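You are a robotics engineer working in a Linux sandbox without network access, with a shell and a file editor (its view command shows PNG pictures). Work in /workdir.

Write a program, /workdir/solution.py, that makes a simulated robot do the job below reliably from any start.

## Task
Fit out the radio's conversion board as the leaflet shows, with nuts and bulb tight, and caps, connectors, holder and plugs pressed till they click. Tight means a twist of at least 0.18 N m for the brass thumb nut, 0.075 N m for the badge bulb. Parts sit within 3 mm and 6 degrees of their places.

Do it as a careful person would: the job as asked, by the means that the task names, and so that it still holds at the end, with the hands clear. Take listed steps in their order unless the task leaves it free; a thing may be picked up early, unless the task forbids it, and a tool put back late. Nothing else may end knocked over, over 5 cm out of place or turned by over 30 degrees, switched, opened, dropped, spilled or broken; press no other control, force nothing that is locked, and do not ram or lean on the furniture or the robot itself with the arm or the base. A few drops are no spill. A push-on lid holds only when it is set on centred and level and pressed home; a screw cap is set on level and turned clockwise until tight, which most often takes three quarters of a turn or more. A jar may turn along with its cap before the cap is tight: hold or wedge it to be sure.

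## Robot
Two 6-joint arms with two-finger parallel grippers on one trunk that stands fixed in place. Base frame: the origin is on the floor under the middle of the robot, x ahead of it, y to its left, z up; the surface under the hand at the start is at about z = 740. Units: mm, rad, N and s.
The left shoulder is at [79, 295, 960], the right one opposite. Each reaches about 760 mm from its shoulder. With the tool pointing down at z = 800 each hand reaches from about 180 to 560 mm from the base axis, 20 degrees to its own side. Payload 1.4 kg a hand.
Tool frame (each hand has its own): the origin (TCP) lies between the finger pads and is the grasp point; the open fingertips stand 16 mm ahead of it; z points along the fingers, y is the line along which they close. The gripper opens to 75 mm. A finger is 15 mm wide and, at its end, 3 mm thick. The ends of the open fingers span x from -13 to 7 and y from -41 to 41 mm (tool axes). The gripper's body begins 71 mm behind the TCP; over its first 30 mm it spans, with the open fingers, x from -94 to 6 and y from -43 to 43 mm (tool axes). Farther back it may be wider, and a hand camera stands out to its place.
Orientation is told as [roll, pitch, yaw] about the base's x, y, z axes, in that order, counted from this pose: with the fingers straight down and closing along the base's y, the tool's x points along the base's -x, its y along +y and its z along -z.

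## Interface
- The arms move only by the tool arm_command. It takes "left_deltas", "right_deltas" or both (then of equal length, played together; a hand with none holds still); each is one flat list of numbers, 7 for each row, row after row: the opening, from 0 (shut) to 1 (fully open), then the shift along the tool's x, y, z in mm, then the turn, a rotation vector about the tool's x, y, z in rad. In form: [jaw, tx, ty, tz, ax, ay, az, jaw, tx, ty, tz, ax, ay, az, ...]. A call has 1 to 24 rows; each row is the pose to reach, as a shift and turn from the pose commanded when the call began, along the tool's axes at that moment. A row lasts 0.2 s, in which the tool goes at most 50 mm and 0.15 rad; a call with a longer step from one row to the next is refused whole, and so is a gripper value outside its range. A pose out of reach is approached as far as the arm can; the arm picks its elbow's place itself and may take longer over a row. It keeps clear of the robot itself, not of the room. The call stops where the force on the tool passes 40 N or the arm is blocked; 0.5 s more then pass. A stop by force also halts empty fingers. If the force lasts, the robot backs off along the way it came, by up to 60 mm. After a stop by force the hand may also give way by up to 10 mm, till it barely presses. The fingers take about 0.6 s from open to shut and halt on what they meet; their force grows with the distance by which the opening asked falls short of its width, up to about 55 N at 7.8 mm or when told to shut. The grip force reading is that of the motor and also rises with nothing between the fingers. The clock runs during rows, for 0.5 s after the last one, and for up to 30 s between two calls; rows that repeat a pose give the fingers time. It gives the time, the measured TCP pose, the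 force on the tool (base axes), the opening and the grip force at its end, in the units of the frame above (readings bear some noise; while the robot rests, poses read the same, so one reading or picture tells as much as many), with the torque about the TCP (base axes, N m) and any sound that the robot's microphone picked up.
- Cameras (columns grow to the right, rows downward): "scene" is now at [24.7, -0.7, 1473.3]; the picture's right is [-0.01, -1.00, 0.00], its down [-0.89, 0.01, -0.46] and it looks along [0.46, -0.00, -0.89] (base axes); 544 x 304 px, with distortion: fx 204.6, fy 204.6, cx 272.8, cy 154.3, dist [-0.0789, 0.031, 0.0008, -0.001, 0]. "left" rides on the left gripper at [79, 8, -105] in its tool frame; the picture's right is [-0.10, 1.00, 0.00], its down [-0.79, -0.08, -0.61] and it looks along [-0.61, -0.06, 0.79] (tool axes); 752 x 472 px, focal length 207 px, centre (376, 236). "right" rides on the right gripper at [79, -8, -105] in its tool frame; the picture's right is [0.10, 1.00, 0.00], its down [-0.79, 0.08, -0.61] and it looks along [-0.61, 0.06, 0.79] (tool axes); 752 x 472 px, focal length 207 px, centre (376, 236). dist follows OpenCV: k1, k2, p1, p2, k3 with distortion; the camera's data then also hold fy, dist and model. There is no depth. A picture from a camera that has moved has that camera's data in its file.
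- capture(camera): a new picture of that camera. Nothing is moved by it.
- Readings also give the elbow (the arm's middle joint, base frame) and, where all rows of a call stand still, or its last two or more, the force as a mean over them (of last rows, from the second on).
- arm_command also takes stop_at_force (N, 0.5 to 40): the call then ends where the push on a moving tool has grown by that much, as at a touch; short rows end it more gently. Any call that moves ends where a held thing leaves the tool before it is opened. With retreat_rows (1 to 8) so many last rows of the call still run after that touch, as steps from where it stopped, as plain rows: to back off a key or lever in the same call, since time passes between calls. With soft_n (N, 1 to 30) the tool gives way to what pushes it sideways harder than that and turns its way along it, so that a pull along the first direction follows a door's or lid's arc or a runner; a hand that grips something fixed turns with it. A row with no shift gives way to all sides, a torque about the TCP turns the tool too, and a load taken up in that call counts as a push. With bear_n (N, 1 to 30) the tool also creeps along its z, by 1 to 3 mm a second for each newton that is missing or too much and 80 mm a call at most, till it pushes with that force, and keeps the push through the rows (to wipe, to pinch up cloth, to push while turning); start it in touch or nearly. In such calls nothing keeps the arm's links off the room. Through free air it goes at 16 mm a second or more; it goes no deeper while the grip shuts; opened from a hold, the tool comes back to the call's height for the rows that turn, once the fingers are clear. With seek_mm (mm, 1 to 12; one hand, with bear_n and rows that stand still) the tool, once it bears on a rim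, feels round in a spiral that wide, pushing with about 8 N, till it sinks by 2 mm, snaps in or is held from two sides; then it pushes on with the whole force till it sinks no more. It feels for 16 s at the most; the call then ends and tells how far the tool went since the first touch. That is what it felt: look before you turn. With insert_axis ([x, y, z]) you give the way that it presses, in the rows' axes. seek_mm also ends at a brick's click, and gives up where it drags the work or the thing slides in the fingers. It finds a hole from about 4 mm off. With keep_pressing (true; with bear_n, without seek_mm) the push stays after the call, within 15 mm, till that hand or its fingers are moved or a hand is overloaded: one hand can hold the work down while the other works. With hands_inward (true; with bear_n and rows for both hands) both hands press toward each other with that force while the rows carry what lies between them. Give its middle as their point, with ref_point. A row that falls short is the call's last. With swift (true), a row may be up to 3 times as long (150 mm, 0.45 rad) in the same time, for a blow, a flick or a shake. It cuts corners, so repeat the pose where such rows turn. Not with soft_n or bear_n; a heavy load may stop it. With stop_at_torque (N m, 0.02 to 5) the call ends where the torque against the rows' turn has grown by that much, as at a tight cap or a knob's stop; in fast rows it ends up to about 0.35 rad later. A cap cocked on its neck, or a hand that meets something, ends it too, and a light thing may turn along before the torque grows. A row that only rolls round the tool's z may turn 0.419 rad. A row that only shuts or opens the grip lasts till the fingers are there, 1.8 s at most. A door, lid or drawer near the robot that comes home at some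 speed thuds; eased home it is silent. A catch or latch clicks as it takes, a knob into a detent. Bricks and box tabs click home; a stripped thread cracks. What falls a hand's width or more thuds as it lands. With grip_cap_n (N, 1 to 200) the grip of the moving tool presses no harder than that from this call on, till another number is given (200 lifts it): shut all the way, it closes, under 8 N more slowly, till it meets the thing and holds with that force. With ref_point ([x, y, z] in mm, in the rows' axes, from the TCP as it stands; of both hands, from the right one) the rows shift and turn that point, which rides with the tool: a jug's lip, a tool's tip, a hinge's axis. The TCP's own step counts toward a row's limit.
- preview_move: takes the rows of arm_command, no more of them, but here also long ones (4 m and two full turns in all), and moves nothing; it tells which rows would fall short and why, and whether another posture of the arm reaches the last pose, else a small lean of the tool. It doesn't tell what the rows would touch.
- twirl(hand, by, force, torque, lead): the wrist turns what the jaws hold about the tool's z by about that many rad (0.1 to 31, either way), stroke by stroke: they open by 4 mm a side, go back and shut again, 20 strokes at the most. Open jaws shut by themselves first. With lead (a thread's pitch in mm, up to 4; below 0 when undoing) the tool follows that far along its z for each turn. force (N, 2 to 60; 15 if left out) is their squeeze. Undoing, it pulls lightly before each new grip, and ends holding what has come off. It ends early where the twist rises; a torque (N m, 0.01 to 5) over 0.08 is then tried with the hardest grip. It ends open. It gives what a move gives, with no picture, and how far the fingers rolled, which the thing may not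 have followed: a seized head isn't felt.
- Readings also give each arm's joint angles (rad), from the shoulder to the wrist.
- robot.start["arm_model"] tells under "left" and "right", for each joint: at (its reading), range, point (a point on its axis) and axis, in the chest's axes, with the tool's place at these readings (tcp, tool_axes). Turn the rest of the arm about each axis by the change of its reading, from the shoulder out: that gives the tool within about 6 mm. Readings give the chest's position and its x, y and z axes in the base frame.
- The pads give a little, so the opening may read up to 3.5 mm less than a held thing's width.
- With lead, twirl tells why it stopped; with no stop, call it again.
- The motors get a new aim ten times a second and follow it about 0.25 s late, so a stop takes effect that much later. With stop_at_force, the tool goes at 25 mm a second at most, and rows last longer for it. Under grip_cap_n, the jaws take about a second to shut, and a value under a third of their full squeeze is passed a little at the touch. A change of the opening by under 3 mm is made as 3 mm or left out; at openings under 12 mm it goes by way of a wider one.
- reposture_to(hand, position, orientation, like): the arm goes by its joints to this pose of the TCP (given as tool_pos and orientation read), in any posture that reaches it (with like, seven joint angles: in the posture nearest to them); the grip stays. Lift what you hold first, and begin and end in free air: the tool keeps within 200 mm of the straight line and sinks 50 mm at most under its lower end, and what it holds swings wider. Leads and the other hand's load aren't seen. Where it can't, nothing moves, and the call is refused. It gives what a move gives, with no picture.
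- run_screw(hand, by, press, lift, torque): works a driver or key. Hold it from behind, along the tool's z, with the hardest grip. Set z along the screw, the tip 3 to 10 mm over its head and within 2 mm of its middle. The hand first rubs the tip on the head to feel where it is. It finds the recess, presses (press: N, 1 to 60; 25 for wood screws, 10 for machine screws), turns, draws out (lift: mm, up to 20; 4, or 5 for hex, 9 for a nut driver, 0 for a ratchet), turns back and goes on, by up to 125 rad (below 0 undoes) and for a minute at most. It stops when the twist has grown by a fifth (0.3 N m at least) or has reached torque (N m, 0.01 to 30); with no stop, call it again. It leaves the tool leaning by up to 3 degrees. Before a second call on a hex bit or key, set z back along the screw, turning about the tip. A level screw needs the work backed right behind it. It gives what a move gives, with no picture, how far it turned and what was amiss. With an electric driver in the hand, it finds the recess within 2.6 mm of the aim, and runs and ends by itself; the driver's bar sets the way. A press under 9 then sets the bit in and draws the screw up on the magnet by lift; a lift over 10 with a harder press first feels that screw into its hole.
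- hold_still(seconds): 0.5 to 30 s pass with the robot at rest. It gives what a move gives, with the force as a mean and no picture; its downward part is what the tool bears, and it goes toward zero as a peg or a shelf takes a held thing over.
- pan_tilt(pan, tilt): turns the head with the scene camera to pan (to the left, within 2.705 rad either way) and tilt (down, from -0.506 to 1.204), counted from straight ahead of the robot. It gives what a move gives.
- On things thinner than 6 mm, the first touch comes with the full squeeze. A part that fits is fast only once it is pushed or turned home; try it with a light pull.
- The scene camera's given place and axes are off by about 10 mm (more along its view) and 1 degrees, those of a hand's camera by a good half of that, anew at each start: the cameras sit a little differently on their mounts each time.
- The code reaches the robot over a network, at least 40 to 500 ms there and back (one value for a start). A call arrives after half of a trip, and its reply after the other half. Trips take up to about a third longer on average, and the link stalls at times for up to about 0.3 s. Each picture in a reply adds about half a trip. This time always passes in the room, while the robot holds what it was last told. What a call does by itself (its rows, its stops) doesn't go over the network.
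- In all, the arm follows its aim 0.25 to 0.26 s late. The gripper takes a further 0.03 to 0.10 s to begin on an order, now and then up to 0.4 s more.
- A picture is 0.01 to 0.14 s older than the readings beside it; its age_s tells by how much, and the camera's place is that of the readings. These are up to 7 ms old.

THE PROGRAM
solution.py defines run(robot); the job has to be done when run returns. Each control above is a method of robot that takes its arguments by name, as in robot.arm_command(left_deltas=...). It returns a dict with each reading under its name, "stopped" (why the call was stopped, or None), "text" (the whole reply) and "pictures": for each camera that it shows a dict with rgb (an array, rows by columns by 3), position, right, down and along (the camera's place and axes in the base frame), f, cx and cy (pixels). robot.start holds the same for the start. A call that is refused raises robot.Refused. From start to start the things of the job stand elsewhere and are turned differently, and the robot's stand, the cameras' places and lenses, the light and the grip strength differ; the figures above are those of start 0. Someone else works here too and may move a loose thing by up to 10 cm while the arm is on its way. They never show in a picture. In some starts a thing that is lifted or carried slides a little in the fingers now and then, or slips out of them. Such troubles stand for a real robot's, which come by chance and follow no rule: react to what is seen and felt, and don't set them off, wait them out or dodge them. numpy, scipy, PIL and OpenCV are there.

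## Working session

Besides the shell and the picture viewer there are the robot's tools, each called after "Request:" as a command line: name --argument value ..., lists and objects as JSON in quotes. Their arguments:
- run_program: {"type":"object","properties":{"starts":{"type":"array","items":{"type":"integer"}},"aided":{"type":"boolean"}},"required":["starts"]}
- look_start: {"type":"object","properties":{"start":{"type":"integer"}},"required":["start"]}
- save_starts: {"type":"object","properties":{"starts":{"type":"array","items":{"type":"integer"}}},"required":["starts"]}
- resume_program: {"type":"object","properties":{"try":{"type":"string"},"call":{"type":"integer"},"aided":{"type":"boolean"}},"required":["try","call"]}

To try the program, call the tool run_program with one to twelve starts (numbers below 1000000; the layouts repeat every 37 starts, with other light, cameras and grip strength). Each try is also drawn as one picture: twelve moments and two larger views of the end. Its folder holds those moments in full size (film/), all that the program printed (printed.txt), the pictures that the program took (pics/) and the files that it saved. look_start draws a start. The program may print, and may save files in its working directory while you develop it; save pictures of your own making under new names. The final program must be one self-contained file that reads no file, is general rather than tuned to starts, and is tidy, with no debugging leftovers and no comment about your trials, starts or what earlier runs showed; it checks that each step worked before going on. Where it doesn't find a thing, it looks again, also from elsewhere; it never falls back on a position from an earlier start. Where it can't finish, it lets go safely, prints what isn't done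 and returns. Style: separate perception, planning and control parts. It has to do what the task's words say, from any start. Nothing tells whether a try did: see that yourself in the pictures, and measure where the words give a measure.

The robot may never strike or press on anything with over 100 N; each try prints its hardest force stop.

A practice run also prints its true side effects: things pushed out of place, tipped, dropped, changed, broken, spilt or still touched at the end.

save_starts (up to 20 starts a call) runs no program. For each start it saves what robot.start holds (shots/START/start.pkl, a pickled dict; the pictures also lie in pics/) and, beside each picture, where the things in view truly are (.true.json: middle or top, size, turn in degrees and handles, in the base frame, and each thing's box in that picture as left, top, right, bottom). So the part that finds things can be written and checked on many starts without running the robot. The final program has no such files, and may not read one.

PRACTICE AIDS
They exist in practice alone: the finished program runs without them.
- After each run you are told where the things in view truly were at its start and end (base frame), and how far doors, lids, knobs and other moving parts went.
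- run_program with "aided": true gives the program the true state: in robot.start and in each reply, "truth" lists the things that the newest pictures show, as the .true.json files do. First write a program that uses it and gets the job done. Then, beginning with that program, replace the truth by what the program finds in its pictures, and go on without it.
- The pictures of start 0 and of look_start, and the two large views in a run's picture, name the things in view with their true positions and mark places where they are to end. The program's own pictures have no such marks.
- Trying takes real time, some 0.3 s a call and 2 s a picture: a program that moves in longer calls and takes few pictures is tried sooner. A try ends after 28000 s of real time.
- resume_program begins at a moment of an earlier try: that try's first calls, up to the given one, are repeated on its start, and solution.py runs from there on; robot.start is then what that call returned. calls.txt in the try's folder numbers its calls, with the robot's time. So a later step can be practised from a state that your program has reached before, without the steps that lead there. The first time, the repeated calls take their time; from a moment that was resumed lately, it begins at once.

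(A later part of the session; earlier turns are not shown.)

```bash
cd /workdir; cat src/f_planning.py
```

```text
# ======================================================================================
# Planning
# ======================================================================================

class Trouble(Exception):
    """A step did not go as planned; it may be tried again."""
    tool = None     # the tool pose that is to blame, if the hand did not get there


YAWS, TILTS = np.arange(24) * 15 * DEG, np.arange(-60, 71, 5) * DEG
PICK_PLAY, RELEASE_PLAY, STROKE_PLAY = 14.0, 7.0, 10.0  # how much wider than the part the fingers open
STROKE_STEP = 7.5 * DEG
BEST_TILT = -8 * DEG    # the camera sees little of a place when it is tilted down toward the bench


@dataclass
class Grasps:
    """All ways to hold a kind: the tool's pose in the part's frame, width and cost."""
    tool: np.ndarray
    width: np.ndarray
    cost: np.ndarray


@cache
def distance_to(kind):
    """A function that looks up how far points in a kind's frame are from it."""
    step, low = max(kind.radius / 60, 0.8), kind.low - 15
    last = np.ceil((kind.high + 15 - low) / step).astype(int)
    grid = low + step * np.moveaxis(np.indices(last + 1), 0, -1)
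    field = reduce(np.minimum, (s.distance(grid) for s in kind.solids if s.bulky))

    def distance(points):
        cells = np.moveaxis((points - low) / step, -1, 0)
        inside = np.array([c.clip(0, n) for c, n in zip(cells, last)])
        return ndimage.map_coordinates(field, inside, order=1) + step * norm(cells - inside, axis=0)

    return distance


def room_round(kind, tools, balls):
    """For each tool pose in a part's frame, how far its balls stay from the part."""
    return (distance_to(kind)(apply(tools, balls[:, :3])) - balls[:, 3]).min(-1)


@cache
def grasps_of(kind):
    found = []
    for grip in kind.grips:
        balls = gripper_balls(grip.width + RELEASE_PLAY)
        for depth in np.arange(grip.depth, 14.1, 2)[:3]:
            for yaw in (np.array([0, 180]) + 90 * (grip.axis == "x")) * DEG:
                R = tool_axes(yaw, np.arange(-180, 180, 5) * DEG)
                tools = pose(R, grip.point - depth * R[:, :, 2])
                cost = 0.04 * (depth - grip.depth) + 0.005 * abs(grip.point[0])
                found += [(tool, grip.width, cost) for tool in tools[room_round(kind, tools, balls) > 1]]
    return Grasps(*map(np.array, zip(*found)))


def in_line(kind, M, tool, gap):
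    """The pose into which the fingers have turned a part that lay at M, going by their gap."""
    for grip in kind.grips:
        axis, closing = M[:3, "xy".index(grip.axis)], tool[:3, 1]
        if not kind.turns and abs(M[2, 2]) > 0.7:
            axis = unit(closing * (1, 1, 0))
        if abs(grip.width - gap) < 4 and abs(axis[2]) < 0.5:
            turn = Rotation.align_vectors(closing * np.sign(axis @ closing), axis)[0].as_rotvec()
            return twist(np.r_[0, 0, 0, turn], apply(tool, (0, 0, 10))) @ M
    return M


def spins(kind, M):
    """The poses in which a thing is the same as at M."""
    turns = kind.turns or (len(YAWS) if abs(M[2, 2]) > 0.7 else 1)
    return M @ pose(rot("z", np.arange(turns) * 2 * np.pi / turns))


def leans_of(kind):
    """Poses, from its place, in which a part may be let go there: level or leaning on an edge."""
    angles = np.arange(-kind.lean, kind.lean + 0.01, 5 * DEG)
    edges = np.outer(-np.sign(angles.round(3)), (0, kind.high[1] - 3, 0))
    R = rot("x", angles)
    return pose(R, edges * (1 - 0.45 * abs(angles))[:, None] - (R @ edges[..., None])[..., 0])


def aligned(kind, M, like):
    """Of the poses in which a thing is the same as at M, the one next to `like`."""
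    R = M[:3, :3].T @ like[:3, :3]
    spin = np.arctan2(R[1, 0] - R[0, 1], R[0, 0] + R[1, 1])
    if kind.turns:
        spin = np.round(spin * kind.turns / (2 * np.pi)) * 2 * np.pi / kind.turns
    return M @ pose(rot("z", spin))


def tilt_of(R):
    return np.arctan2(-R[..., 2, 0], -R[..., 2, 2])


def lowest(tools, balls):
    return (tools[..., 2, :3] @ balls[:, :3].T - balls[:, 3]).min(-1) + tools[..., 2, 3]


def line(A, B, step=12.0):
    """Poses on the straight way from A to B, without A."""
    move = untwist(B @ inv(A), A[:3, 3])
    n = int(max(norm(move[:3]), 200 * norm(move[3:])) / step) + 1
    return np.array([twist(move * (i + 1) / n, A[:3, 3]) @ A for i in range(n)])


def through(corners):
    """Poses on the straight ways from corner to corner."""
    return np.vstack([line(A, B) for A, B in zip(corners, corners[1:])])


@dataclass
class Leg:
    """One pick and place; `start` and `end` are poses of the part."""
    arm: Arm
    start: np.ndarray
    grasp: np.ndarray           # the tool's pose in the part's frame
    gap: float                  # of the open fingers
    width: float = None         # of the part between them; None if that will show only then
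    end: np.ndarray = None
    lean: np.ndarray = None     # if the end is the part's place: its pose there when it is let go
    trailing: bool = False      # whether the part's cord lay stretched out behind it


class RimSearch:
    """Where an opening lies from where it was seen, given the spots at which it was missed."""
    SPOTS = np.mgrid[-6:6.1:0.5, -6:6.1:0.5].reshape(2, -1).T

    def __init__(self, capture, doubt):
        self.capture, self.aim = capture, np.zeros(2)
        self.odds = (1 + (self.SPOTS @ inv(1.5 * doubt + 0.8 * np.eye(2)) * self.SPOTS).sum(1) / 6) ** -4

    def _catches(self, at):
        return np.exp(-(norm(self.SPOTS - at, axis=-1) / self.capture) ** 3)

    def missed(self, at):
        self.odds *= 1 - 0.85 * self._catches(at)
        self.aim = self.SPOTS[(self._catches(self.SPOTS[:, None]) @ self.odds).argmax()]


class Planner:
    """Finds grasps, regrasps, viewpoints and paths in a scene."""
    FAR = 20.0                      # clearances are not told apart beyond this
    HOISTED = (0.15, 1.35, 1.4)     # shoulder, elbow and wrist with the hand raised high

    def __init__(self, scene):
        self.scene, self.arms = scene, list(scene.arms.values())
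        self.dice, self.setbacks = np.random.default_rng(0), []     # tool poses at which a step failed
        self.reserved = []      # kinds that count as standing on the board
        self.overlooked = []    # parts that count as gone
        self.booked = {}        # parts, and the poses in which room is kept for them on the mat

    def blur(self, shape):
        """Noise for costs, so that a way which has failed is not taken again and again."""
        return 0.15 * len(self.setbacks) * self.dice.random(shape)

    # ---- what the arms can do

    def clearance(self, tools, balls, but=()):
        """For each tool pose, how far the balls that it carries stay from all things."""
        x, y, z = centres = (tools[:, :3, :3] @ balls[:, :3].T + tools[:, :3, 3:]).swapaxes(0, 1).astype("f4")
        body = np.minimum(np.maximum(x - TRUNK_FRONT, z - TRUNK_TOP),
                          np.hypot(x - shoulder(1)[0], abs(y) - shoulder(1)[1]) - SHOULDER_RADIUS)
        room = np.minimum(0.6 * (np.minimum(body, self.scene.wall - x) - balls[:, 3]).min(1), self.FAR)
        top = np.where(x > self.scene.leaflet.pose[0, 3] - 80, LEAFLET.high[2], 105)
        which, ball = np.nonzero(z - balls[:, 3] < TABLE + top + self.FAR)
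        points, radii = centres[:, which, ball], balls[ball, 3].astype("f4")
        obstacles = [(t.kind, t.pose) for t in self.scene.things if t not in [*but, *self.overlooked] and not t.held]
        for kind, M in obstacles + [(kind, self.scene.board.pose) for kind in self.reserved]:
            corners, close = apply(M, kind.corners), np.arange(len(radii))
            for k in (1, 0, 2):
                beyond = abs(points[k, close] - (corners[:, k].min() + corners[:, k].max()) / 2)
                close = close[beyond - radii[close] < np.ptp(corners[:, k]) / 2 + self.FAR]
            local = apply(inv(M), points[:, close].T)
            np.minimum.at(room, which[close], distance_to(kind)(local) - radii[close])
        return room

    def costs(self, tools, gap, lift=0.0, but=(), margin=1.5, floor=TABLE + 1.0, spare=0.03):
        """How awkward each tool pose is for either arm; infinite where it cannot be taken."""
        balls = gripper_balls(gap)
        room = np.array([np.minimum(arm.reach(tools)[1], arm.reach(shifted(tools, lift * UP))[1])
                         for arm in self.arms])
        usable = (room.max(0) > spare) & (lowest(tools, balls) > floor)
        free = np.zeros(len(tools))
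        free[usable] = self.clearance(tools[usable], balls, but)
        cost = 0.6 * np.exp(-np.maximum(free - margin, 0) / 2.5)
        cost = cost + 0.4 * np.exp(-np.maximum(room, -0.1) / 0.1) + 1.5 * np.exp(-np.maximum(room, 0) / 0.035)
        for M in self.setbacks:
            cost += np.exp(-(((tools - M)[:, :3] / (0.7, 0.7, 0.7, 60)) ** 2).sum((1, 2)))
        return np.where((room > spare) & usable & (free > margin), cost, np.inf)

    def can_take(self, arm, tool, width, thing):
        """Whether the arm reaches a pose with the thing, and its fingers have room there."""
        balls = gripper_balls(width)
        return (arm.reach(tool)[1] > -0.05 and lowest(tool, balls) > TABLE - 8
                and self.clearance(tool[None], balls, [thing])[0] > -3)

    def hemmed_in(self, thing, fittings):
        """Whether a part can hardly be taken, or will be harder to take with the fittings in place."""
        grasps, loose = grasps_of(thing.kind), [t for t in self.scene.parts if t.loose]
        tools = (spins(thing.kind, squared(thing))[:, None] @ grasps.tool).reshape(-1, 4, 4)
        tools = tools[(abs(tools[:, 2, 1]) < 0.1) & (abs(tilt_of(tools)) < 61 * DEG)]
        costs = []
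        for self.reserved in (fittings, self.reserved):
            cost = self.costs(tools, grasps.width.min() + PICK_PLAY, 30, loose, 5) + 0.5 * tilt_of(tools) ** 2
            costs.append(cost.min(initial=np.inf))
        return not costs[0] < costs[1] + 0.3

    # ---- getting a part from where it lies to its place

    def _holds(self, thing, tools, extra, play, lift, tilt_cost):
        """Of tool poses by choice and grasp: for each arm and grasp the least cost and its choice."""
        grasps = grasps_of(thing.kind)
        cost = np.full((2,) + tools.shape[:2], np.inf)
        level = (abs(tools[..., 2, 1]) < 0.36) & (abs(tilt_of(tools)) < TILTS[-1])
        for width in set(grasps.width):
            some = level & (grasps.width == width)
            cost[:, some] = np.maximum(*[self.costs(tools[some], width + p, lift, [thing]) for p in (0, play)])
        steep = np.maximum(abs(tilt_of(tools)) - 35 * DEG, 0) / (15 * DEG)
        cost += tilt_cost * (((tilt_of(tools) - BEST_TILT) / (45 * DEG)) ** 2 + 2 * steep ** 2) + extra
        return cost.min(1), cost.argmin(1)

    def _room_on_mat(self, thing):
        """For each cell of the mat, how far it is from anything but the thing."""
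        scene, gone = self.scene, [thing, *self.overlooked]
        bare = reduce(np.logical_or, [scene.footprint(t.kind, t.pose, 10) for t in gone if t.loose], scene.mat.copy())
        for other in scene.things:
            if other not in gone:
                bare &= ~scene.footprint(other.kind, other.pose, 3)
            if other not in gone and other in self.booked:
                bare &= ~scene.footprint(other.kind, self.booked[other], 25)
        bare &= abs(scene.CELLS[..., 1] - scene.board.pose[1, 3]) < 440
        bare &= (scene.CELLS[..., 0] > TRUNK_FRONT + 60) | (abs(scene.CELLS[..., 1]) > 200)
        if thing.kind is PLUG:
            root, outward = scene.cord_root
            cords = scene.CELLS - root[:2]
            bare &= (norm(cords, axis=-1) < CORD_LENGTH) & (norm(cords, axis=-1) > 40) & (cords @ outward[:2] > 0)
        elif thing.kind in AFTER_SUPPLY:
            bare &= ~scene.footprint(CORD_ARCH, scene.board.pose, 30)
        return ndimage.distance_transform_edt(np.pad(bare, 1))[1:-1, 1:-1] * scene.CELL

    def _room_at(self, room, xy):
        cells = (xy - self.scene.CELLS[0, 0]) / self.scene.CELL
        return ndimage.map_coordinates(room, np.moveaxis(cells, -1, 0), order=1)

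    def _crowding_ahead(self, thing, points, ways):
        """How little room the mat offers on the ways that lead from the points."""
        spots = points[..., :2] + np.multiply.outer((70, 110, 150), unit(ways[..., :2]))
        return np.exp(-self._room_at(self._room_on_mat(thing), spots) / 25).sum(0)

    def _free_spots(self, thing, axes):
        """Spots on the bare mat, and by spot, axes and yaw the cost of laying the thing there."""
        scene, kind, room = self.scene, thing.kind, self._room_on_mat(thing)
        near = np.min([norm(scene.CELLS - shoulder(arm.side)[:2], axis=-1) for arm in self.arms], axis=0) < 660
        spots, left = [], room * near
        while left.max() > min((kind.high - kind.low)[:2]) / 2 + 14:
            spots.append(scene.CELLS[np.unravel_index(left.argmax(), left.shape)])
            left[norm(scene.CELLS - spots[-1], axis=-1) < 45] = 0
        spots = np.reshape(spots, (-1, 2))
        poses = kind.resting(rot("z", YAWS) @ axes[:, None], (0, 0))
        gaps = self._room_at(room, spots[:, None, None, None] + apply(poses, kind.hull)[..., :2]).min(-1)
        return spots, np.where(gaps > 9, np.exp(-gaps / 8), np.inf) + self._cord_cost(kind, spots, poses)

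    def _cord_cost(self, kind, spots, poses):
        """By spot and pose: the supply should neither come down on its plug nor trail it across
        the board, the plug should hold the cord stretched out, and other parts keep out of its lane."""
        scene = self.scene
        if kind in AFTER_SUPPLY and CORD_ARCH not in self.reserved:
            gaps = scene.off_lane(spots[:, None, None, None] + apply(poses, kind.hull)[..., :2]).min(-1)
            return 1.5 * np.exp(-np.maximum(gaps, 0) / 12)
        if kind is SUPPLY:
            trail = scene.last_seen(PLUG)[:2, 3] - spots[:, None, None] - apply(poses, CORD_ROOT)[..., :2]
            ways = np.linspace(scene.last_seen(SUPPLY)[:3, 3], spots @ np.eye(2, 3), 5)[1:]
            return (1.5 * np.maximum((unit(trail) * poses[..., :2, 0]).sum(-1) + 0.1, 0)
                    + 0.8 * scene.on_board(ways).any(0)[:, None, None])
        if kind is not PLUG:
            return 0.0
        root = scene.cord_root[0][:2]
        cords = root + np.linspace(0, 1, 15)[:, None, None] * (spots - root)
        cost = np.maximum(170 - norm(spots - root, axis=1), 0) / 200 * bool(scene.loose(NUT))
        for part in scene.loose(BAR) + scene.loose(NUT):
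            cost += np.exp(-np.maximum(norm(cords - part.middle[:2], axis=-1).min(0) - part.kind.radius, 0) / 25)
        return cost[:, None, None] + 0.8 * (1 + (unit(spots - root)[:, None, None] * poses[..., :2, 2]).sum(-1))

    def has_room_for(self, thing):
        return np.isfinite(self._free_spots(thing, thing.pose[None, :3, :3])[1]).any()

    @staticmethod
    def _layings(kind):
        """Axes in which a part may be let go on the mat, with the rest that it then takes."""
< truncated lines 293-380 >
...g of the best pinch with the tool's axes among R."""
        kind, start, width = thing.kind, squared(thing), min(grip.width for grip in thing.kind.grips)
        ideal = np.array([pose(R, apply(start, grip.point) - grip.depth * R[:, :, 2]) for grip in kind.grips])
        shallow, short = -(13 - kind.grips[0].depth) * R[:, :, 2], -np.clip(kind.radius / 4, 3.5, 12) * R[:, :, 2] * (1, 1, 0)
        tools = np.array([shifted(ideal, by) for by in (0, shallow, shallow + short)])
        some = np.max([arm.reach(tools)[1] for arm in self.arms], axis=0) > -0.03
        some[some] = room_round(kind, inv(start) @ tools[some], gripper_balls(FULL_GAP)[::12]) > 1
        tools, ideal = tools[some], np.broadcast_to(ideal, tools.shape)[some]
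        best = np.inf, None
        for gap in np.linspace(width + PICK_PLAY, FULL_GAP, 5):
            balls = gripper_balls(gap)
            lift = TABLE + np.maximum(1.2 - 3 * abs(tools[:, 2, 1]) - lowest(tools, gripper_balls(width)),
                                      -5 - lowest(tools, balls))
            lifted = shifted(tools, np.outer(np.clip(lift, 0, 5), UP))
            room = room_round(kind, inv(start) @ lifted, balls)
            bite = distance_to(kind)(apply(inv(start) @ lifted, PAD_POINTS)).min(1)
            good = (room > 1) & (lift < 5.2) & (bite < 0.65 * distance_to(kind)(np.array([kind.grips[0].point])))
            fits = lifted[good]
            cost = (self.costs(fits, gap, 25, [thing], -2, TABLE - 5.5, -0.03) + 2 * np.exp(-room[good] / 3) + gap / 100
                    + 0.3 * tilt_of(fits) ** 2 + 4 * fits[:, 2, 1] ** 2 + self.blur((2, len(fits)))
                    + 0.03 * norm(fits - ideal[good], axis=(1, 2)) + 0.3 * np.maximum(bite[good] + 5, 0)
                    + bool(kind.turns) * kind.radius / 15 * (1 - abs(fits[:, :3, 1] @ start[:3, :3]).max(1)))
            if cost.min(initial=np.inf) < best[0]:
                a, k = np.unravel_index(cost.argmin(), cost.shape)
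                best = cost.min(), Leg(self.arms[a], start, inv(start) @ fits[k], gap)
        return best

    def by_its_edge(self, thing, tipping):
        """A leg that takes the supply by its upper edge into the open. If `tipping`, it is left
        leaning so far that it falls on its next face."""
        kind, start = thing.kind, squared(thing)
        width, height = (kind.high - kind.low)[[1, 2] if abs(start[2, 2]) > 0.7 else [2, 1]]
        yaws = np.arctan2(start[1, 0], start[0, 0]) + np.array([[0], [np.pi]])
        grasps = inv(start) @ pose(tool_axes(yaws, np.array([-20, 0, 20]) * DEG).reshape(-1, 3, 3),
                                   thing.middle + 12 * start[:3, 0] + (height / 2 + 3) * UP)
        angles = np.array([np.arctan2(width, height) + 16 * DEG, np.pi / 2]) * tipping
        leaning, fallen = start[:3, :3] @ rot("x", angles if start[2, 1] < 0 else -angles)
        spots, crowding = self._free_spots(thing, fallen[None])
        crowding += 8 * np.exp(-self._room_at(self._room_on_mat(thing), spots) / 50)[:, None, None]
        ends = kind.resting(rot("z", YAWS) @ leaning, spots[:, None]).reshape(-1, 1, 4, 4)
        cost = self.costs((ends @ grasps).reshape(-1, 4, 4), width + PICK_PLAY, 30, [thing], 3, TABLE - 3)
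        cost = (cost.reshape(2, len(ends), len(grasps)) + crowding.reshape(-1, 1)
                + self._crowding_ahead(thing, apply(ends, CORD_ROOT), -ends[..., :3, 0])
                + norm((ends - start)[..., :2, :] * (1, 0, 0, 0.003), axis=(-1, -2))
                + self.costs(start @ grasps, width + PICK_PLAY, 30, [thing])[:, None])
        if np.isinf(cost.min(initial=np.inf)):
            return self.haul(thing)
        a, k, g = np.unravel_index((cost + self.blur(cost.shape)).argmin(), cost.shape)
        return Leg(self.arms[a], start, grasps[g], width + PICK_PLAY, width, ends[k, 0])

    def taut(self, arm, plug, balls):
        """A pose of the hand that holds the plug in which the cord runs straight out of the supply,
        which has room to slide after it."""
        root, outward = self.scene.cord_root
        rises = np.array([15, 35, 55])[:, None] * DEG
        ways = (np.cos(rises) * (rot("z", np.arange(-60, 61, 15) * DEG) @ outward)[:, None] + np.sin(rises) * UP)
        ways, turned = ways.reshape(-1, 1, 3), pose(rot("z", YAWS) @ plug.pose[:3, :3])
        plugs = shifted(turned, root + CORD_LENGTH * ways - apply(turned, PLUG.middle))
        tools = (plugs @ inv(plug.local)).reshape(-1, 4, 4)
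        cost = self._crowding_ahead(plug, root, ways) - 3 * ways @ outward + 0.5 * (plugs[..., :3, 2] * ways).sum(-1)
        cost = cost.ravel() + 0.15 * norm(arm.reach(tools)[0] - arm.q, axis=1) + self.blur(len(tools))
        cost[(arm.reach(tools)[1] < 0.03) | (self.clearance(tools, balls) < 15)
             | (abs(tools[:, 1, 3] - self.scene.board.pose[1, 3]) > 480)] = np.inf
        return arm.pose if np.isinf(cost.min()) else tools[cost.argmin()]

    def drag(self, thing):
        """An arm, and the poses between which the back of a shut finger draws a far part nearer;
        None where there is no room for that."""
        R = tool_axes(np.arange(-60, 61, 5)[:, None] * DEG, np.arange(50, 66, 2.5) * DEG).reshape(-1, 3, 3)
        R = (R @ rot("z", np.array([[-90], [90]]) * DEG)).reshape(-1, 3, 3)
        outward, corners = unit(R[:, :, 2] * (1, 1, 0)), apply(thing.pose, thing.kind.corners) - thing.middle
        height, shares = corners[:, 2].max() - 5, np.linspace(0.2, 1, 6)[:, None]
        beyond = (corners[corners[:, 2] > height] @ outward.T).max(0) + 9
        tips = thing.middle + height * UP + (shares * beyond)[..., None] * outward
        firsts = pose(R, tips - R @ (0.5, 0, FINGER[0, 0]))
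        for way in (45, 30, 18):
            ends = [M.reshape(-1, 4, 4) for M in (firsts, shifted(firsts, -way * outward))]
            cost = np.maximum(*[self.costs(tools, 0, 25, [thing], 0.8, TABLE + 2, -0.01) for tools in ends])
            cost += (-2 * R[:, 2, 2] - 3 * shares).ravel() + self.blur(cost.shape)
            a, k = np.unravel_index(cost.argmin(), cost.shape)
            if np.isfinite(cost[a, k]):
                return self.arms[a], ends[0][k], ends[1][k]
        return None

    def resting_place(self, thing, leg):
        """Where a held part can be laid within easy reach: as it lay, or else as it is held.
        At worst it goes back where it came from."""
        start, arm, axes = leg.start, leg.arm, np.array([leg.start, thing.pose])[:, :3, :3]
        spots, crowding = self._free_spots(thing, axes)
        crowding[:, 1] += 5
        ends = thing.kind.resting(rot("z", YAWS) @ axes[:, None], spots[:, None, None]).reshape(-1, 4, 4)
        cost = self.costs(ends @ leg.grasp, leg.width + PICK_PLAY, 30, [thing], 3, TABLE - 6)[self.arms.index(arm)]
        cost += np.maximum(norm(ends[:, :2, 3] - shoulder(arm.side)[:2], axis=1) - 430, 0) / 150
        cost -= 0.5 * (thing.kind is SUPPLY) * ends[:, :3, 0] @ self.scene.board.pose[:3, 0]
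        cost -= 1.5 * (thing.kind is PLUG) * ends[:, :3, 2] @ start[:3, 2]     # or the cord winds round a finger
        cost += 2 * crowding.ravel() + norm(ends[:, :3, 3] - start[:3, 3], axis=1) / 1000 + self.blur(cost.shape)
        return start if np.isinf(cost.min(initial=np.inf)) else ends[cost.argmin()]

    # ---- working on a part that is in its place

    def stroke(self, thing, seat):
        """An arm, the tool's poses in the seat's frame for one clockwise stroke, and the width."""
        grasps = grasps_of(thing.kind)
        tilts = tilt_of(grasps.tool)
        some = np.flatnonzero((abs(tilts) < 61 * DEG) & (grasps.tool[:, 1, 1] > 0.9))
        tools = pose(rot("z", -np.arange(0, 2 * np.pi - 0.01, STROKE_STEP)))[:, None] @ grasps.tool[some]
        width = grasps.width[0]
        cost = np.maximum(*[self.costs(seat @ tools.reshape(-1, 4, 4), width + play, 12, [thing])
                            for play in (0, STROKE_PLAY)]).reshape((2,) + tools.shape[:2])
        own = grasps.cost[some] + 0.5 * tilts[some] ** 2 + self.blur((2, 1, len(some)))
        best = np.inf, None
        for steps in (18, 15, 12, 9, 7, 5, 3, 2):
            total = sum(np.roll(cost, -k, 1) for k in range(steps + 1)) / (steps + 1) + own + 8 / steps
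            a, first, g = np.unravel_index(total.argmin(), total.shape)
            if total[a, first, g] < best[0]:
                best = total[a, first, g], (self.arms[a], np.roll(tools[:, g], -first, 0)[:steps + 1], width)
        if best[1] is None:
            raise Trouble(f"no way to turn the {thing.kind.name}")
        return best[1]

    def poke(self, thing, seat):
        """An arm, the tool's pose in the seat's frame with its shut fingers on top of the part,
        and the point of the tool that touches."""
        R = tool_axes(YAWS[:, None], TILTS).reshape(-1, 3, 3)
        tips = np.array([(FINGER_FRONT, 0, FINGER[0, 0]), (FINGER[0, 1], 0, FINGER[0, 0])])
        points = np.exp(-(R[:, 2] @ tips.T)) @ tips / np.exp(-(R[:, 2] @ tips.T)).sum(1, keepdims=True)
        tools = pose(R, thing.kind.high[2] * UP - (R @ points[..., None])[..., 0])
        cost = self.costs(seat @ tools, 0, 30, [thing]) + tilt_of(R) ** 2 + self.blur((2, len(R)))
        a, k = np.unravel_index(cost.argmin(), cost.shape)
        if np.isinf(cost[a, k]):
            raise Trouble(f"no way to press on the {thing.kind.name}")
        return self.arms[a], tools[k], points[k]

    # ---- looking and travelling

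    def viewpoint(self, point, distance, arm=None, sight=-UP):
        """An arm and a tool pose from which its camera sees the point along about `sight`."""
        rays = unit(np.array([(x, 0, 1) for x in (-0.3, -0.1, 0.05)]))
        R = tool_axes(YAWS[:, None], np.arange(-20, 51, 10) * DEG).reshape(-1, 1, 3, 3)
        reaches = np.array([1, 1.15, 1.35, 1.7, 2.2])[:, None, None]
        looks = (R @ rays[..., None])[..., 0] + 0 * reaches[..., None]
        tools = pose(R, point - looks * distance * reaches[..., None] - R @ CAMERA_AT).reshape(-1, 4, 4)
        cost = self.costs(tools, FULL_GAP, margin=12, floor=TABLE + 25)
        cost += (1.5 * np.log(reaches) + 1.5 * (1 - looks @ sight) + 0.15 * (rays[:, 0] + 0.3)).ravel()
        cost += self.blur(cost.shape)
        for row, other in zip(cost, self.arms):
            row += 0.06 * norm(other.reach(tools)[0] - other.q, axis=1) + (np.inf if arm not in (None, other) else 0)
        sights = apply(tools, CAMERA_AT) - point
        bodies = [t.body for t in self.scene.things if norm(t.middle - point) > 5]
        cost += 2.0 * (cast(point + 6 * UP, unit(sights), bodies)[0] < norm(sights, axis=1))
        a, k = np.unravel_index(cost.argmin(), cost.shape)
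        if np.isinf(cost[a, k]):
            raise Trouble("there is no viewpoint")
        return self.arms[a], tools[k]

    @staticmethod
    def raised(arm, M, balls, level):
        """M lifted till all balls are over the level, and drawn into reach if need be."""
        return arm.within_reach(shifted(M, max(level - lowest(M, balls), 0) * UP))

    def _way_up(self, arm, M, balls, level, back):
        """From M out from under the trunk's ledge, up to the level, and by at most `back`
        toward the front of the leaflet: the corners of that way."""
        x, _, z = apply(M, balls[:, :3]).T
        out = shifted(M, ((TRUNK_FRONT + 18 - x + balls[:, 3])[z < TRUNK_TOP].max(initial=0), 0, 0))
        top = self.raised(arm, out, balls, level)
        return M, out, top, shifted(top, (np.clip(self.scene.leaflet.pose[0, 3] - 40 - top[0, 3], -back, 0), 0, 0))

    def path(self, arm, target, balls):
        """Readings that lead the tool up, across over everything, and down to the target."""
        ends = np.array([arm.pose, target])
        tightest = min(self.clearance(ends, balls).min(), 8) - 1
        for back, level in product((0, 180), TABLE + np.array([45, 75, 110, 150, 200, 260])):
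            up, down = ways = np.array([self._way_up(arm, M, balls, level, back) for M in ends])
            if arm.reach(ways[:, 2:])[1].min() < 0:
                continue
            q0, q1 = (arm.joints_for(way[-1]) for way in ways)
            across = np.linspace(q0, q1, int(abs(q1 - q0).max() / 0.03) + 2)[1:]
            tools = np.array([arm.pose_at(q) for q in across])
            if (lowest(tools, balls).min() > TABLE + 40
                    and self.clearance(tools, balls).min() > (14 if level < TABLE + 150 else tightest)
                    and all(self.clearance(through(way[2:]), balls).min() > tightest - 2 for way in ways if back)):
                return [*map(arm.joints_for, through(up)), *across, *map(arm.joints_for, through(down[::-1]))]
        raise Trouble("no free path")

    def lead_in(self, arm, target, balls, supply, trailing):
        """Readings that take the supply to a spot from which its cord will trail behind it to
        the target, or None where it will anyway. Across the board the cord has to hang free."""
        here, there = supply.pose, target @ supply.local
        outward = -unit(there[:3, 0] * (1, 1, 0))
        crossing = (there[:3, 3] - here[:3, 3]) @ outward > 40 and self.scene.on_board((here + there)[:3, 3] / 2)
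        straight = trailing and here[:3, 0] @ there[:3, 0] > 0.65 and not self.setbacks
        if not crossing and (straight or not self.scene.on_board(there[:3, 3])):
            return None
        heights = (250, 215, 180, 145) if crossing else (65, 80, 100)
        angles, ranks = (a.ravel() for a in np.meshgrid(np.arange(-90, 91, 15) * DEG, range(len(heights))))
        root, ways = apply(there, CORD_ROOT), rot("z", angles) @ outward
        tools = shifted(target, 160 * ways - 35 * outward + np.outer(TABLE + np.take(heights, ranks) - root[2], UP))
        cords = root + np.array([110, 140, 170])[:, None, None] * ways
        cost = np.exp(-self._room_at(self._room_on_mat(supply), cords[..., :2]) / 15).sum(0) * crossing
        cost += 0.3 * angles ** 2 + 0.35 * ranks + 2 * self.blur(cost.shape)
        cost += 9 * (arm.reach(tools)[1] < 0.01) + 9 * (self.clearance(tools, balls) < 12)
        if cost.min() > 8:
            return None
        if not crossing:
            return self.path(arm, tools[cost.argmin()], balls)
        up = [*map(arm.joints_for, line(arm.pose, self.raised(arm, arm.pose, balls, TABLE + 110)))]
        down = arm.joints_for(tools[cost.argmin()])
        return [*up, *(np.r_[q[0], self.HOISTED, q[4:]] for q in (up[-1], down)), down]


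def slant(kind, side):
    """A line of sight from one side that shows how high a part stands."""
    return unit(np.array([0.3, (0.4 + kind.high[2] / 100) * side, -1]))


def is_far(thing):
    """Whether a part lies beyond where fingers can close on it safely."""
    return stretch_to(thing.middle) > 686


def squared(thing):
    """The pose of a thing with its small errors of lean taken out."""
    M = settled(thing.kind, thing.pose)
    return shifted(M, thing.middle - apply(M, thing.kind.middle))
```

```bash
cd /workdir; sed -n 290,382p src/f_planning.py
```

```text
    @staticmethod
    def _layings(kind):
        """Axes in which a part may be let go on the mat, with the rest that it then takes."""
        rests = [R for R in kind.rests if R is kind.rests[0] or R is UPRIGHT]
        layings = [(R, k, 0.0) for k, R in enumerate(rests)]
        layings += [(R @ rot(grip.axis, share * kind.self_righting), k, 0.5 * share ** 2)
                    for k, R in enumerate(rests) for grip in kind.grips for share in (-1, -0.6, 0.6, 1)
                    if kind.self_righting and abs(R[2, "xy".index(grip.axis)]) < 0.5]
        return len(rests), *map(np.array, zip(*layings))

    def _stopovers(self, thing, axes):
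        """Spots, and the cost of holding the part there by arm, spot, laying, yaw and grasp."""
        kind, grasps = thing.kind, grasps_of(thing.kind)
        spots, crowding = self._free_spots(thing, axes)
        tools = kind.resting(axes, (0, 0))[:, None] @ grasps.tool
        gap = grasps.width.max() + PICK_PLAY
        usable = ((abs(tools[..., 2, 1]) < 0.01) & (abs(tilt_of(tools)) < 61 * DEG)
                  & (lowest(tools, gripper_balls(gap)) > TABLE + 1))
        height = np.median(tools[usable][:, 2, 3])
        grid = pose(tool_axes(YAWS[:, None], TILTS), np.c_[spots, np.full(len(spots), height)][:, None, None])
        table = self.costs(grid.reshape(-1, 4, 4), gap, 30, [thing], min(3 + kind.radius / 4, 10), TABLE - 6, 0.08)
        table = table.reshape((2,) + grid.shape[:3]).astype("f4") + 0.1 * TILTS.astype("f4") ** 2
        yaw = np.round(np.arctan2(-tools[..., 0, 1], tools[..., 1, 1]) / YAWS[1]).astype(int)
        tilt = abs(tilt_of(tools)[..., None] - TILTS).argmin(-1)
        cost = table[:, :, (yaw[:, None] + np.arange(len(YAWS))[:, None]) % len(YAWS), tilt[:, None]]
        return spots, cost + (np.where(usable, 0, np.inf)[:, None] + crowding[..., None]).astype("f4")

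    def next_leg(self, thing, goal):
        """The first leg of the cheapest way to the goal, over regrasps on the mat if need be."""
        kind, grasps = thing.kind, grasps_of(thing.kind)
        starts, goals, leans = spins(kind, squared(thing)), spins(kind, goal), leans_of(kind)
        goals, leans = np.repeat(goals, len(leans), 0), np.tile(leans, (len(goals), 1, 1))
        pick, start = self._holds(thing, starts[:, None] @ grasps.tool, 0, PICK_PLAY, 30, 0.1)
        put, end = self._holds(thing, (goals @ leans)[:, None] @ grasps.tool, 3 * abs(leans[:, 2, 1:2]), RELEASE_PLAY,
                               kind.entry + kind.approach, kind.tilt_cost)
        if np.isinf(put.min()):
            raise Trouble(f"the place of the {kind.name} is out of reach")
        own = 1 + grasps.cost + self.blur(pick.shape)
        onward = put
        if np.isfinite(pick.min()) and (pick + own + put).min() > put.min() + 2.2:
            rests, axes, settles, risk = self._layings(kind)
            spots, stop = self._stopovers(thing, axes)
            for _ in range(3):
                value = (stop[:, :, :rests] + (own + onward).astype("f4")[:, None, None, None]).min((0, 4))
                if not kind.turns:
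                    upright = axes[:rests, 2, 2] > 0.9
                    value[:, upright] = value[:, upright].min(-1, keepdims=True)
                via = stop + (value[:, settles] + risk[:, None]).astype("f4")[..., None]
                onward = np.minimum(put, via.min((1, 2, 3), initial=np.inf))
        total = pick + own + onward
        a, g = np.unravel_index(total.argmin(), total.shape)
        if np.isinf(total[a, g]):
            return self.haul(thing)
        width = grasps.width[g]
        leg = Leg(self.arms[a], starts[start[a, g]], grasps.tool[g], width + PICK_PLAY, width, goals[end[a, g]])
        if put[a, g] <= onward[a, g]:
            leg.lean = leans[end[a, g]]
        else:
            spot, laying, yaw = np.unravel_index(via[a, ..., g].argmin(), via.shape[1:4])
            leg.end = kind.resting(rot("z", YAWS[yaw]) @ axes[laying], spots[spot])
        return leg

    def leg_with_room(self, thing, goal):
        """The next leg as if the smaller parts were gone, and those of them that lie where it ends."""
        small = [t for t in self.scene.parts if t.loose and t.kind.grips and t.kind.radius < thing.kind.radius]
        try:
            self.overlooked = small
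            leg = self.next_leg(thing, goal)
        finally:
            self.overlooked = []
        if leg.end is None:
            return leg, []
        self.booked[thing] = leg.end
        needed, hand = self.scene.footprint(thing.kind, leg.end, 12), gripper_balls(leg.gap)
        return leg, [t for t in small if (needed & self.scene.footprint(t.kind, t.pose, 0)).any()
                     or room_round(t.kind, inv(t.pose) @ np.array([leg.start, leg.end]) @ leg.grasp, hand).min() < 4]

    def haul(self, thing):
        """A leg that pinches a part at any angle at all, only to bring it within easy reach."""
        level = tool_axes(np.arange(0, 360, 5)[:, None] * DEG, np.r_[-40:34:10, 34:60:2] * DEG).reshape(-1, 3, 3)
        best = np.inf, None
        for lean in np.r_[0, 8, 16, 22:45:4] * DEG:
            if best[0] > 4 * np.sin(lean) ** 2 + 1.2:
                axes = (level @ rot("x", np.unique([-lean, lean]))[:, None]).reshape(-1, 3, 3)
                best = min(best, self._pinch(thing, axes), key=lambda pair: pair[0])
        if best[1] is None:
            raise Trouble(f"the {thing.kind.name} is out of reach")
        return best[1]

    def _pinch(self, thing, R):
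        """The cost and the leg of the best pinch with the tool's axes among R."""
        kind, start, width = thing.kind, squared(thing), min(grip.width for grip in thing.kind.grips)
        ideal = np.array([pose(R, apply(start, grip.point) - grip.depth * R[:, :, 2]) for grip in kind.grips])
```

```bash
cd /workdir; cat src/i_job.py
```

```text
# ======================================================================================
# The job
# ======================================================================================

@dataclass(eq=False)
class Place:
    """Where the leaflet wants a part: on the board, or on the part in another place."""
    kind: Kind
    on: object
    at: tuple
    part: Thing = None
    turns: float = 0.0      # how far the part has been screwed in
    fast: bool = False      # clicked home or screwed tight
    tried: bool = False     # whether a part has been brought to it

    @property
    def host(self):
        return self.on.part if isinstance(self.on, Place) else self.on

    @property
    def pose(self):
        return self.host.pose @ pose(p=self.at)

    @property
    def height(self):
        """How far over its seat the part should stand by now."""
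        thread = self.kind.thread
        return max(self.kind.stop - self.turns * thread.pitch, 0) if thread else 0.0

    @property
    def leeway(self):
        """How far aside and how much too high the part may stand, and still get home."""
        kind = self.kind
        if kind.thread:
            return 5.5, 3.2 + kind.stop - self.height
        if kind.clicks:
            return max(2.8, kind.high[2] / 9), np.clip(0.65 * kind.entry, 3, kind.stop + 1.5)
        return 2.8, 2.6

    def vacate(self):
        """Takes the part to be loose again, and gives it."""
        part, self.part, self.turns = self.part, None, 0.0
        part.hand_to(None)
        return part

    @property
    def done(self):
        return self.part is not None and (self.fast or not (self.kind.clicks or self.kind.thread))


def leaflet_steps(board):
    amp, holder = Place(AMP, board, (*AMP_AT, BOARD_TOP + 14)), Place(HOLDER, board, (*SEAT_AT, 16))
    posts = [AMP_AT + xy for xy in AMP_HOLES]
    return [*[Place(SPACER, board, (*xy, BOARD_TOP)) for xy in posts], amp,
            *[Place(CAP, board, (*xy, BOARD_TOP + 14 + PCB)) for xy in posts],
            *[Place(TERMINAL, amp, (*xy, PCB)) for xy in SOCKETS_AT],
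            Place(SUPPLY, board, (*TRAY_AT, BOARD_TOP)), Place(BAR, board, (*TRAY_AT, BOARD_TOP + 32)),
            *[Place(NUT, board, (*xy, BOARD_TOP + 44)) for xy in STUDS_AT],
            Place(PLUG, amp, (*JACK_AT, 4)),
            *[Place(LEVER, board, (*xy, BOARD_TOP)) for xy in CLIPS_AT],
            holder, Place(BULB, holder, (0, 0, 27))]


class Job:
    """Works through the leaflet."""
    TRIES = 8

    def __init__(self, robot):
        self.fitter = Fitter(robot)
        self.scene, self.planner = self.fitter.scene, self.fitter.planner
        self.places = leaflet_steps(self.scene.board)

    def attempt(self, action, *args):
        """Does a step; after trouble, gets the hands clear and tries it another way."""
        self.planner.setbacks, self.planner.booked = [], {}
        for n in range(self.TRIES):
            try:
                return action(*args)
            except Trouble as trouble:
                self.fitter.recover(trouble)
                if n == self.TRIES - 1:
                    raise

    def choose(self, kind):
        """A loose part of the kind; it is looked for if none is known."""
        scene, board = self.scene, self.scene.board.middle
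        self.fitter.review(scene.surplus())
        if not scene.loose(kind):
            lost = [t.middle for t in scene.parts if t.kind is kind and not t.known]
            self.fitter.search(kind, scene.cord_root[0] if kind is PLUG else [*lost, board][0])
        return min(scene.loose(kind), key=lambda t: norm(t.middle - board) / 1000 + 2 * self.planner.blur(()))

    def plan(self, find_leg, thing, *goal):
        """A leg for the thing; if there seems to be none, its surroundings get a closer look."""
        self.fitter.regain_board()
        try:
            return find_leg(thing, *goal)
        except Trouble:
            self.scene.survey(self.fitter.observe(thing.middle, 100 + thing.kind.radius))
            raise

    def complete(self):
        """Looks for the parts that have not been seen yet."""
        self.fitter.review(self.scene.surplus())
        for kind in LOOSE_KINDS:
            if kind in self.scene.missing() and kind is not STAND:
                with suppress(Trouble):
                    self.fitter.search(kind, self.scene.board.middle)

    def bring_near(self, thing):
        for _ in range(3):
            if is_far(thing):
                self.fitter.inspect(thing)
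            way = is_far(thing) and self.planner.drag(thing)
            if way:
                self.fitter.drag(thing, *way)
            if not thing.known:
                raise Trouble(f"the {thing.kind.name} has rolled away")

    def carry(self, thing, leg):
        self.fitter.lay(self.fitter.pick(thing, leg), leg.end)

    def move(self, thing):
        """Lays a part in the open; the plug is lifted so that its cord clears the studs."""
        self.bring_near(thing)
        hand = self.fitter.pick(thing, self.plan(self.planner.haul, thing))
        if thing.kind is PLUG and norm(thing.middle - self.scene.cord_root[0]) < CORD_LENGTH - 60:
            hand.rise(100)
        self.fitter.lay(hand)

    def gather(self, kind):
        """Moves into the open those parts of a kind to which the board's fittings would bar the way."""
        for thing in self.scene.loose(kind):
            if thing.loose and self.planner.hemmed_in(thing, [FITTINGS] + [CORD_ARCH] * (kind not in (CAP, TERMINAL))):
                self.move(thing)

    def clear_lane(self, kind):
        """Moves the parts of a kind from where the supply's cord will come to lie."""
        for thing in self.scene.loose(kind):
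            if thing.loose and self.scene.off_lane(apply(thing.pose, kind.corners)).min() < 0:
                self.move(thing)

    def clear_cord(self, place):
        """Where the cord has come to lie along the supply, lifts the plug over the studs on to
        the mat. If that fails twice, or the plug would catch on the cord's root, the supply is
        taken out and set in anew."""
        if place.part and len(self.planner.setbacks) in (2, 5):
            self.move(place.vacate())
        if not place.part:
            self.fit(place)
        for _ in range(3):
            tangled, plug = self.fitter.cord_by(place.part), self.choose(PLUG)
            root, outward = self.scene.cord_root
            if norm((plug.middle - root - 10 * outward)[:2]) < 32:
                self.move(place.vacate())
                break
            if not tangled and (plug.middle - root) @ outward > 15:
                return
            self.move(plug)
        raise Trouble("the cord stays in the way")

    def untangle(self, thing):
        """Gets the cord away from a part that is to be taken, by moving the plug or else the part."""
        for _ in range(2):
            if not self.fitter.cord_by(thing):
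                return
            plug = None if len(self.planner.setbacks) % 2 else self.choose(PLUG)
            self.move(plug if plug and self.planner.has_room_for(plug) else thing)
        if thing.kind is not SUPPLY and self.fitter.cord_by(thing):
            raise Trouble(f"the cord lies on the {thing.kind.name}")

    def draw_out_cord(self):
        """Pulls the cord straight by its plug, so that it neither lies under the supply nor winds round it."""
        plug = self.choose(PLUG)
        self.fitter.inspect(plug)
        hand = self.fitter.pick(plug, self.plan(self.planner.haul, plug))
        hand.rise(50)
        self.fitter.travel(hand, self.planner.taut(hand.arm, plug, hand.balls))
        self.fitter.lay(hand)
        view = self.fitter.observe(self.scene.cord_root[0], 200)
        for supply in self.scene.loose(SUPPLY):
            supply.forget()
        self.scene.survey(view)

    def right(self, supply):
        """Brings the supply from its side into the open, and tips it over till its label is on top."""
        if len(self.planner.setbacks) < 5:
            self.carry(supply, self.plan(self.planner.by_its_edge, supply, False))
            self.draw_out_cord()
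        for _ in range(4):
            supply = self.choose(SUPPLY)
            self.fitter.find_label(supply)
            if supply.pose[2, 2] > 0.7:
                return
            self.carry(supply, self.plan(self.planner.by_its_edge, supply, True))
        raise Trouble("the power supply does not come to lie flat")

    def fetch(self, place):
        """Gives a hand that holds a part as the place needs it."""
        thing = self.choose(place.kind)
        if thing.kind is SUPPLY and place.tried and len(self.planner.setbacks) % 2:
            self.draw_out_cord()
        for n in range(6):
            if n > 1:
                self.scene.survey(self.fitter.observe((thing.middle + place.pose[:3, 3]) / 2, 200))
            if not thing.loose:
                thing = self.choose(place.kind)
            self.bring_near(thing)
            if thing.kind.rests[0] is not UPRIGHT or thing.pose[2, 2] < 0.7:
                self.fitter.inspect(thing)
            if thing.kind is SUPPLY and thing.pose[2, 2] < 0.7:
                self.right(thing)
            if thing.kind.cord_free and len(self.planner.setbacks) < 6:
                self.untangle(thing)
            leg = self.plan(self.planner.next_leg, thing, place.pose)
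            if n and leg.end is None:
                leg, in_the_way = self.plan(self.planner.leg_with_room, thing, place.pose)
                for part in in_the_way:
                    self.move(part)
            hand = self.fitter.pick(thing, leg)
            if leg.lean is not None:
                return hand
            self.fitter.lay(hand, leg.end)
        raise Trouble(f"the {place.kind.name} cannot be turned the right way")

    def confirm(self, place):
        """Checks that the part stands in its place, by one clear sight or two fair ones."""
        thing, kind, scene, sights, last = place.part, place.kind, self.scene, 0, None
        aside, over = place.leeway
        spread = np.array([1, 1, 2, DEG, DEG, DEG]) * (aside / 2.8 if kind.clicks and not place.fast else 1)
        for view in self.fitter.views_of(thing):
            scene.track_board(view)
            seat = shifted(aligned(kind, place.pose, thing.pose), place.height * UP)
            thing.put(seat, spread, place.host)
            clear = scene.track(view, thing, share=0.66)
            seen = clear or scene.track(view, thing, share=0.4)
            off = apply(thing.pose, kind.corners) - apply(seat, kind.corners)
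            if seen and abs(off.mean(0)[:2]).max() < aside and abs(off[:, 2]).max() < over:
                sights += 2 if clear else 1
            if sights > 1 or place.fast:
                return
            if clear or seen and scene.shows_at(view, thing):
                last = thing.pose
        place.vacate().forget()
        if last is not None:
            thing.put(last, np.repeat([2, 3 * DEG], 3))
        raise Trouble(f"the {kind.name} is not in its place")

    def reclaim(self, place):
        """Sees whether a part that has been lost stands in its place."""
        kind = place.kind
        sight = slant(kind, (-1) ** len(self.planner.setbacks))
        view = self.fitter.observe(apply(place.pose, kind.middle), 110 + 2.5 * kind.radius, sight=sight)
        thing = self.scene.spare(kind)
        self.scene.track_board(view)
        last = thing.pose
        thing.put(shifted(place.pose, kind.stop / 2 * UP), [1, 1, 1 + kind.stop / 2, DEG, DEG, DEG], place.host)
        if self.scene.shows_at(view, thing):
            place.part = thing
        else:
            thing.put(last, at_rest(kind, last, 20, 20 * DEG))
            thing.forget()

    def fit(self, place):
        if place.part is None and place.tried and place.kind in self.scene.missing():
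            self.reclaim(place)
        if place.part is None:
            hand, place.tried = self.fetch(place), True
            place.fast = self.fitter.set_in(hand, place)
        self.confirm(place)
        if place.kind.clicks and not place.fast:
            place.fast = any(self.fitter.press_home(place, force) for force in (28, 36))
        if place.kind.clicks and not place.fast:
            self.confirm(place)
            place.fast = place.part.pose[2, 3] < place.pose[2, 3] + 0.9
            if not place.fast:
                place.vacate()
                raise Trouble(f"the {place.kind.name} does not click")
        if place.kind is PLUG:
            self.planner.reserved = [CORD_ARCH]
        if not place.kind.thread:
            place.part.constrain(aligned(place.kind, place.pose, place.part.pose),
                                 [0.7, 0.7, 0.1, 0.1 * DEG, 0.1 * DEG, DEG], against=place.host)

    def run_down(self, place):
        """Screws a nut down to just over the bar, which would tip if it were clamped at one end."""
        if self.planner.setbacks:
            self.fit(place)
        self.fitter.screw(place, (place.height - 1.3) / place.kind.thread.pitch)

    def tighten(self, place):
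        if self.planner.setbacks:
            self.fit(place)
        place.fast = self.fitter.screw(place, place.height / place.kind.thread.pitch + 3)
        if not place.fast:
            raise Trouble(f"the {place.kind.name} does not get tight")

    def steps(self):
        nuts = [place for place in self.places if place.kind is NUT]
        yield from ((step,) for step in (self.fitter.find_board, self.fitter.explore, self.complete))
        yield from ((self.gather, kind) for kind in (BAR, LEVER, BULB, HOLDER, NUT, TERMINAL, CAP))
        for place in self.places:
            if place.kind is SUPPLY:
                yield from ((self.clear_lane, kind) for kind in AFTER_SUPPLY)
            yield self.fit, place
            if place.kind is SUPPLY:
                yield from ((self.clear_cord, place), (self.fit, place))
            if place is nuts[0]:
                yield self.run_down, place
            elif place.kind.thread:
                yield self.tighten, place
            if place is nuts[1]:
                yield from ((self.tighten, nut) for nut in nuts)

    def run(self):
        for action, *args in self.steps():
            try:
                self.attempt(action, *args)
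            except Trouble as trouble:
                if action not in (self.gather, self.clear_lane, self.clear_cord):
                    print(f"Stopped: {trouble}.")
                    break
        for hand in self.fitter.hands.values():
            with suppress(Trouble):
                self.fitter.park(hand)
        left = [place.kind.name for place in self.places if not place.done]
        print(f"Not done: {', '.join(left)}." if left else "The board is fitted out.")


def run(robot):
    Job(robot).run()
```

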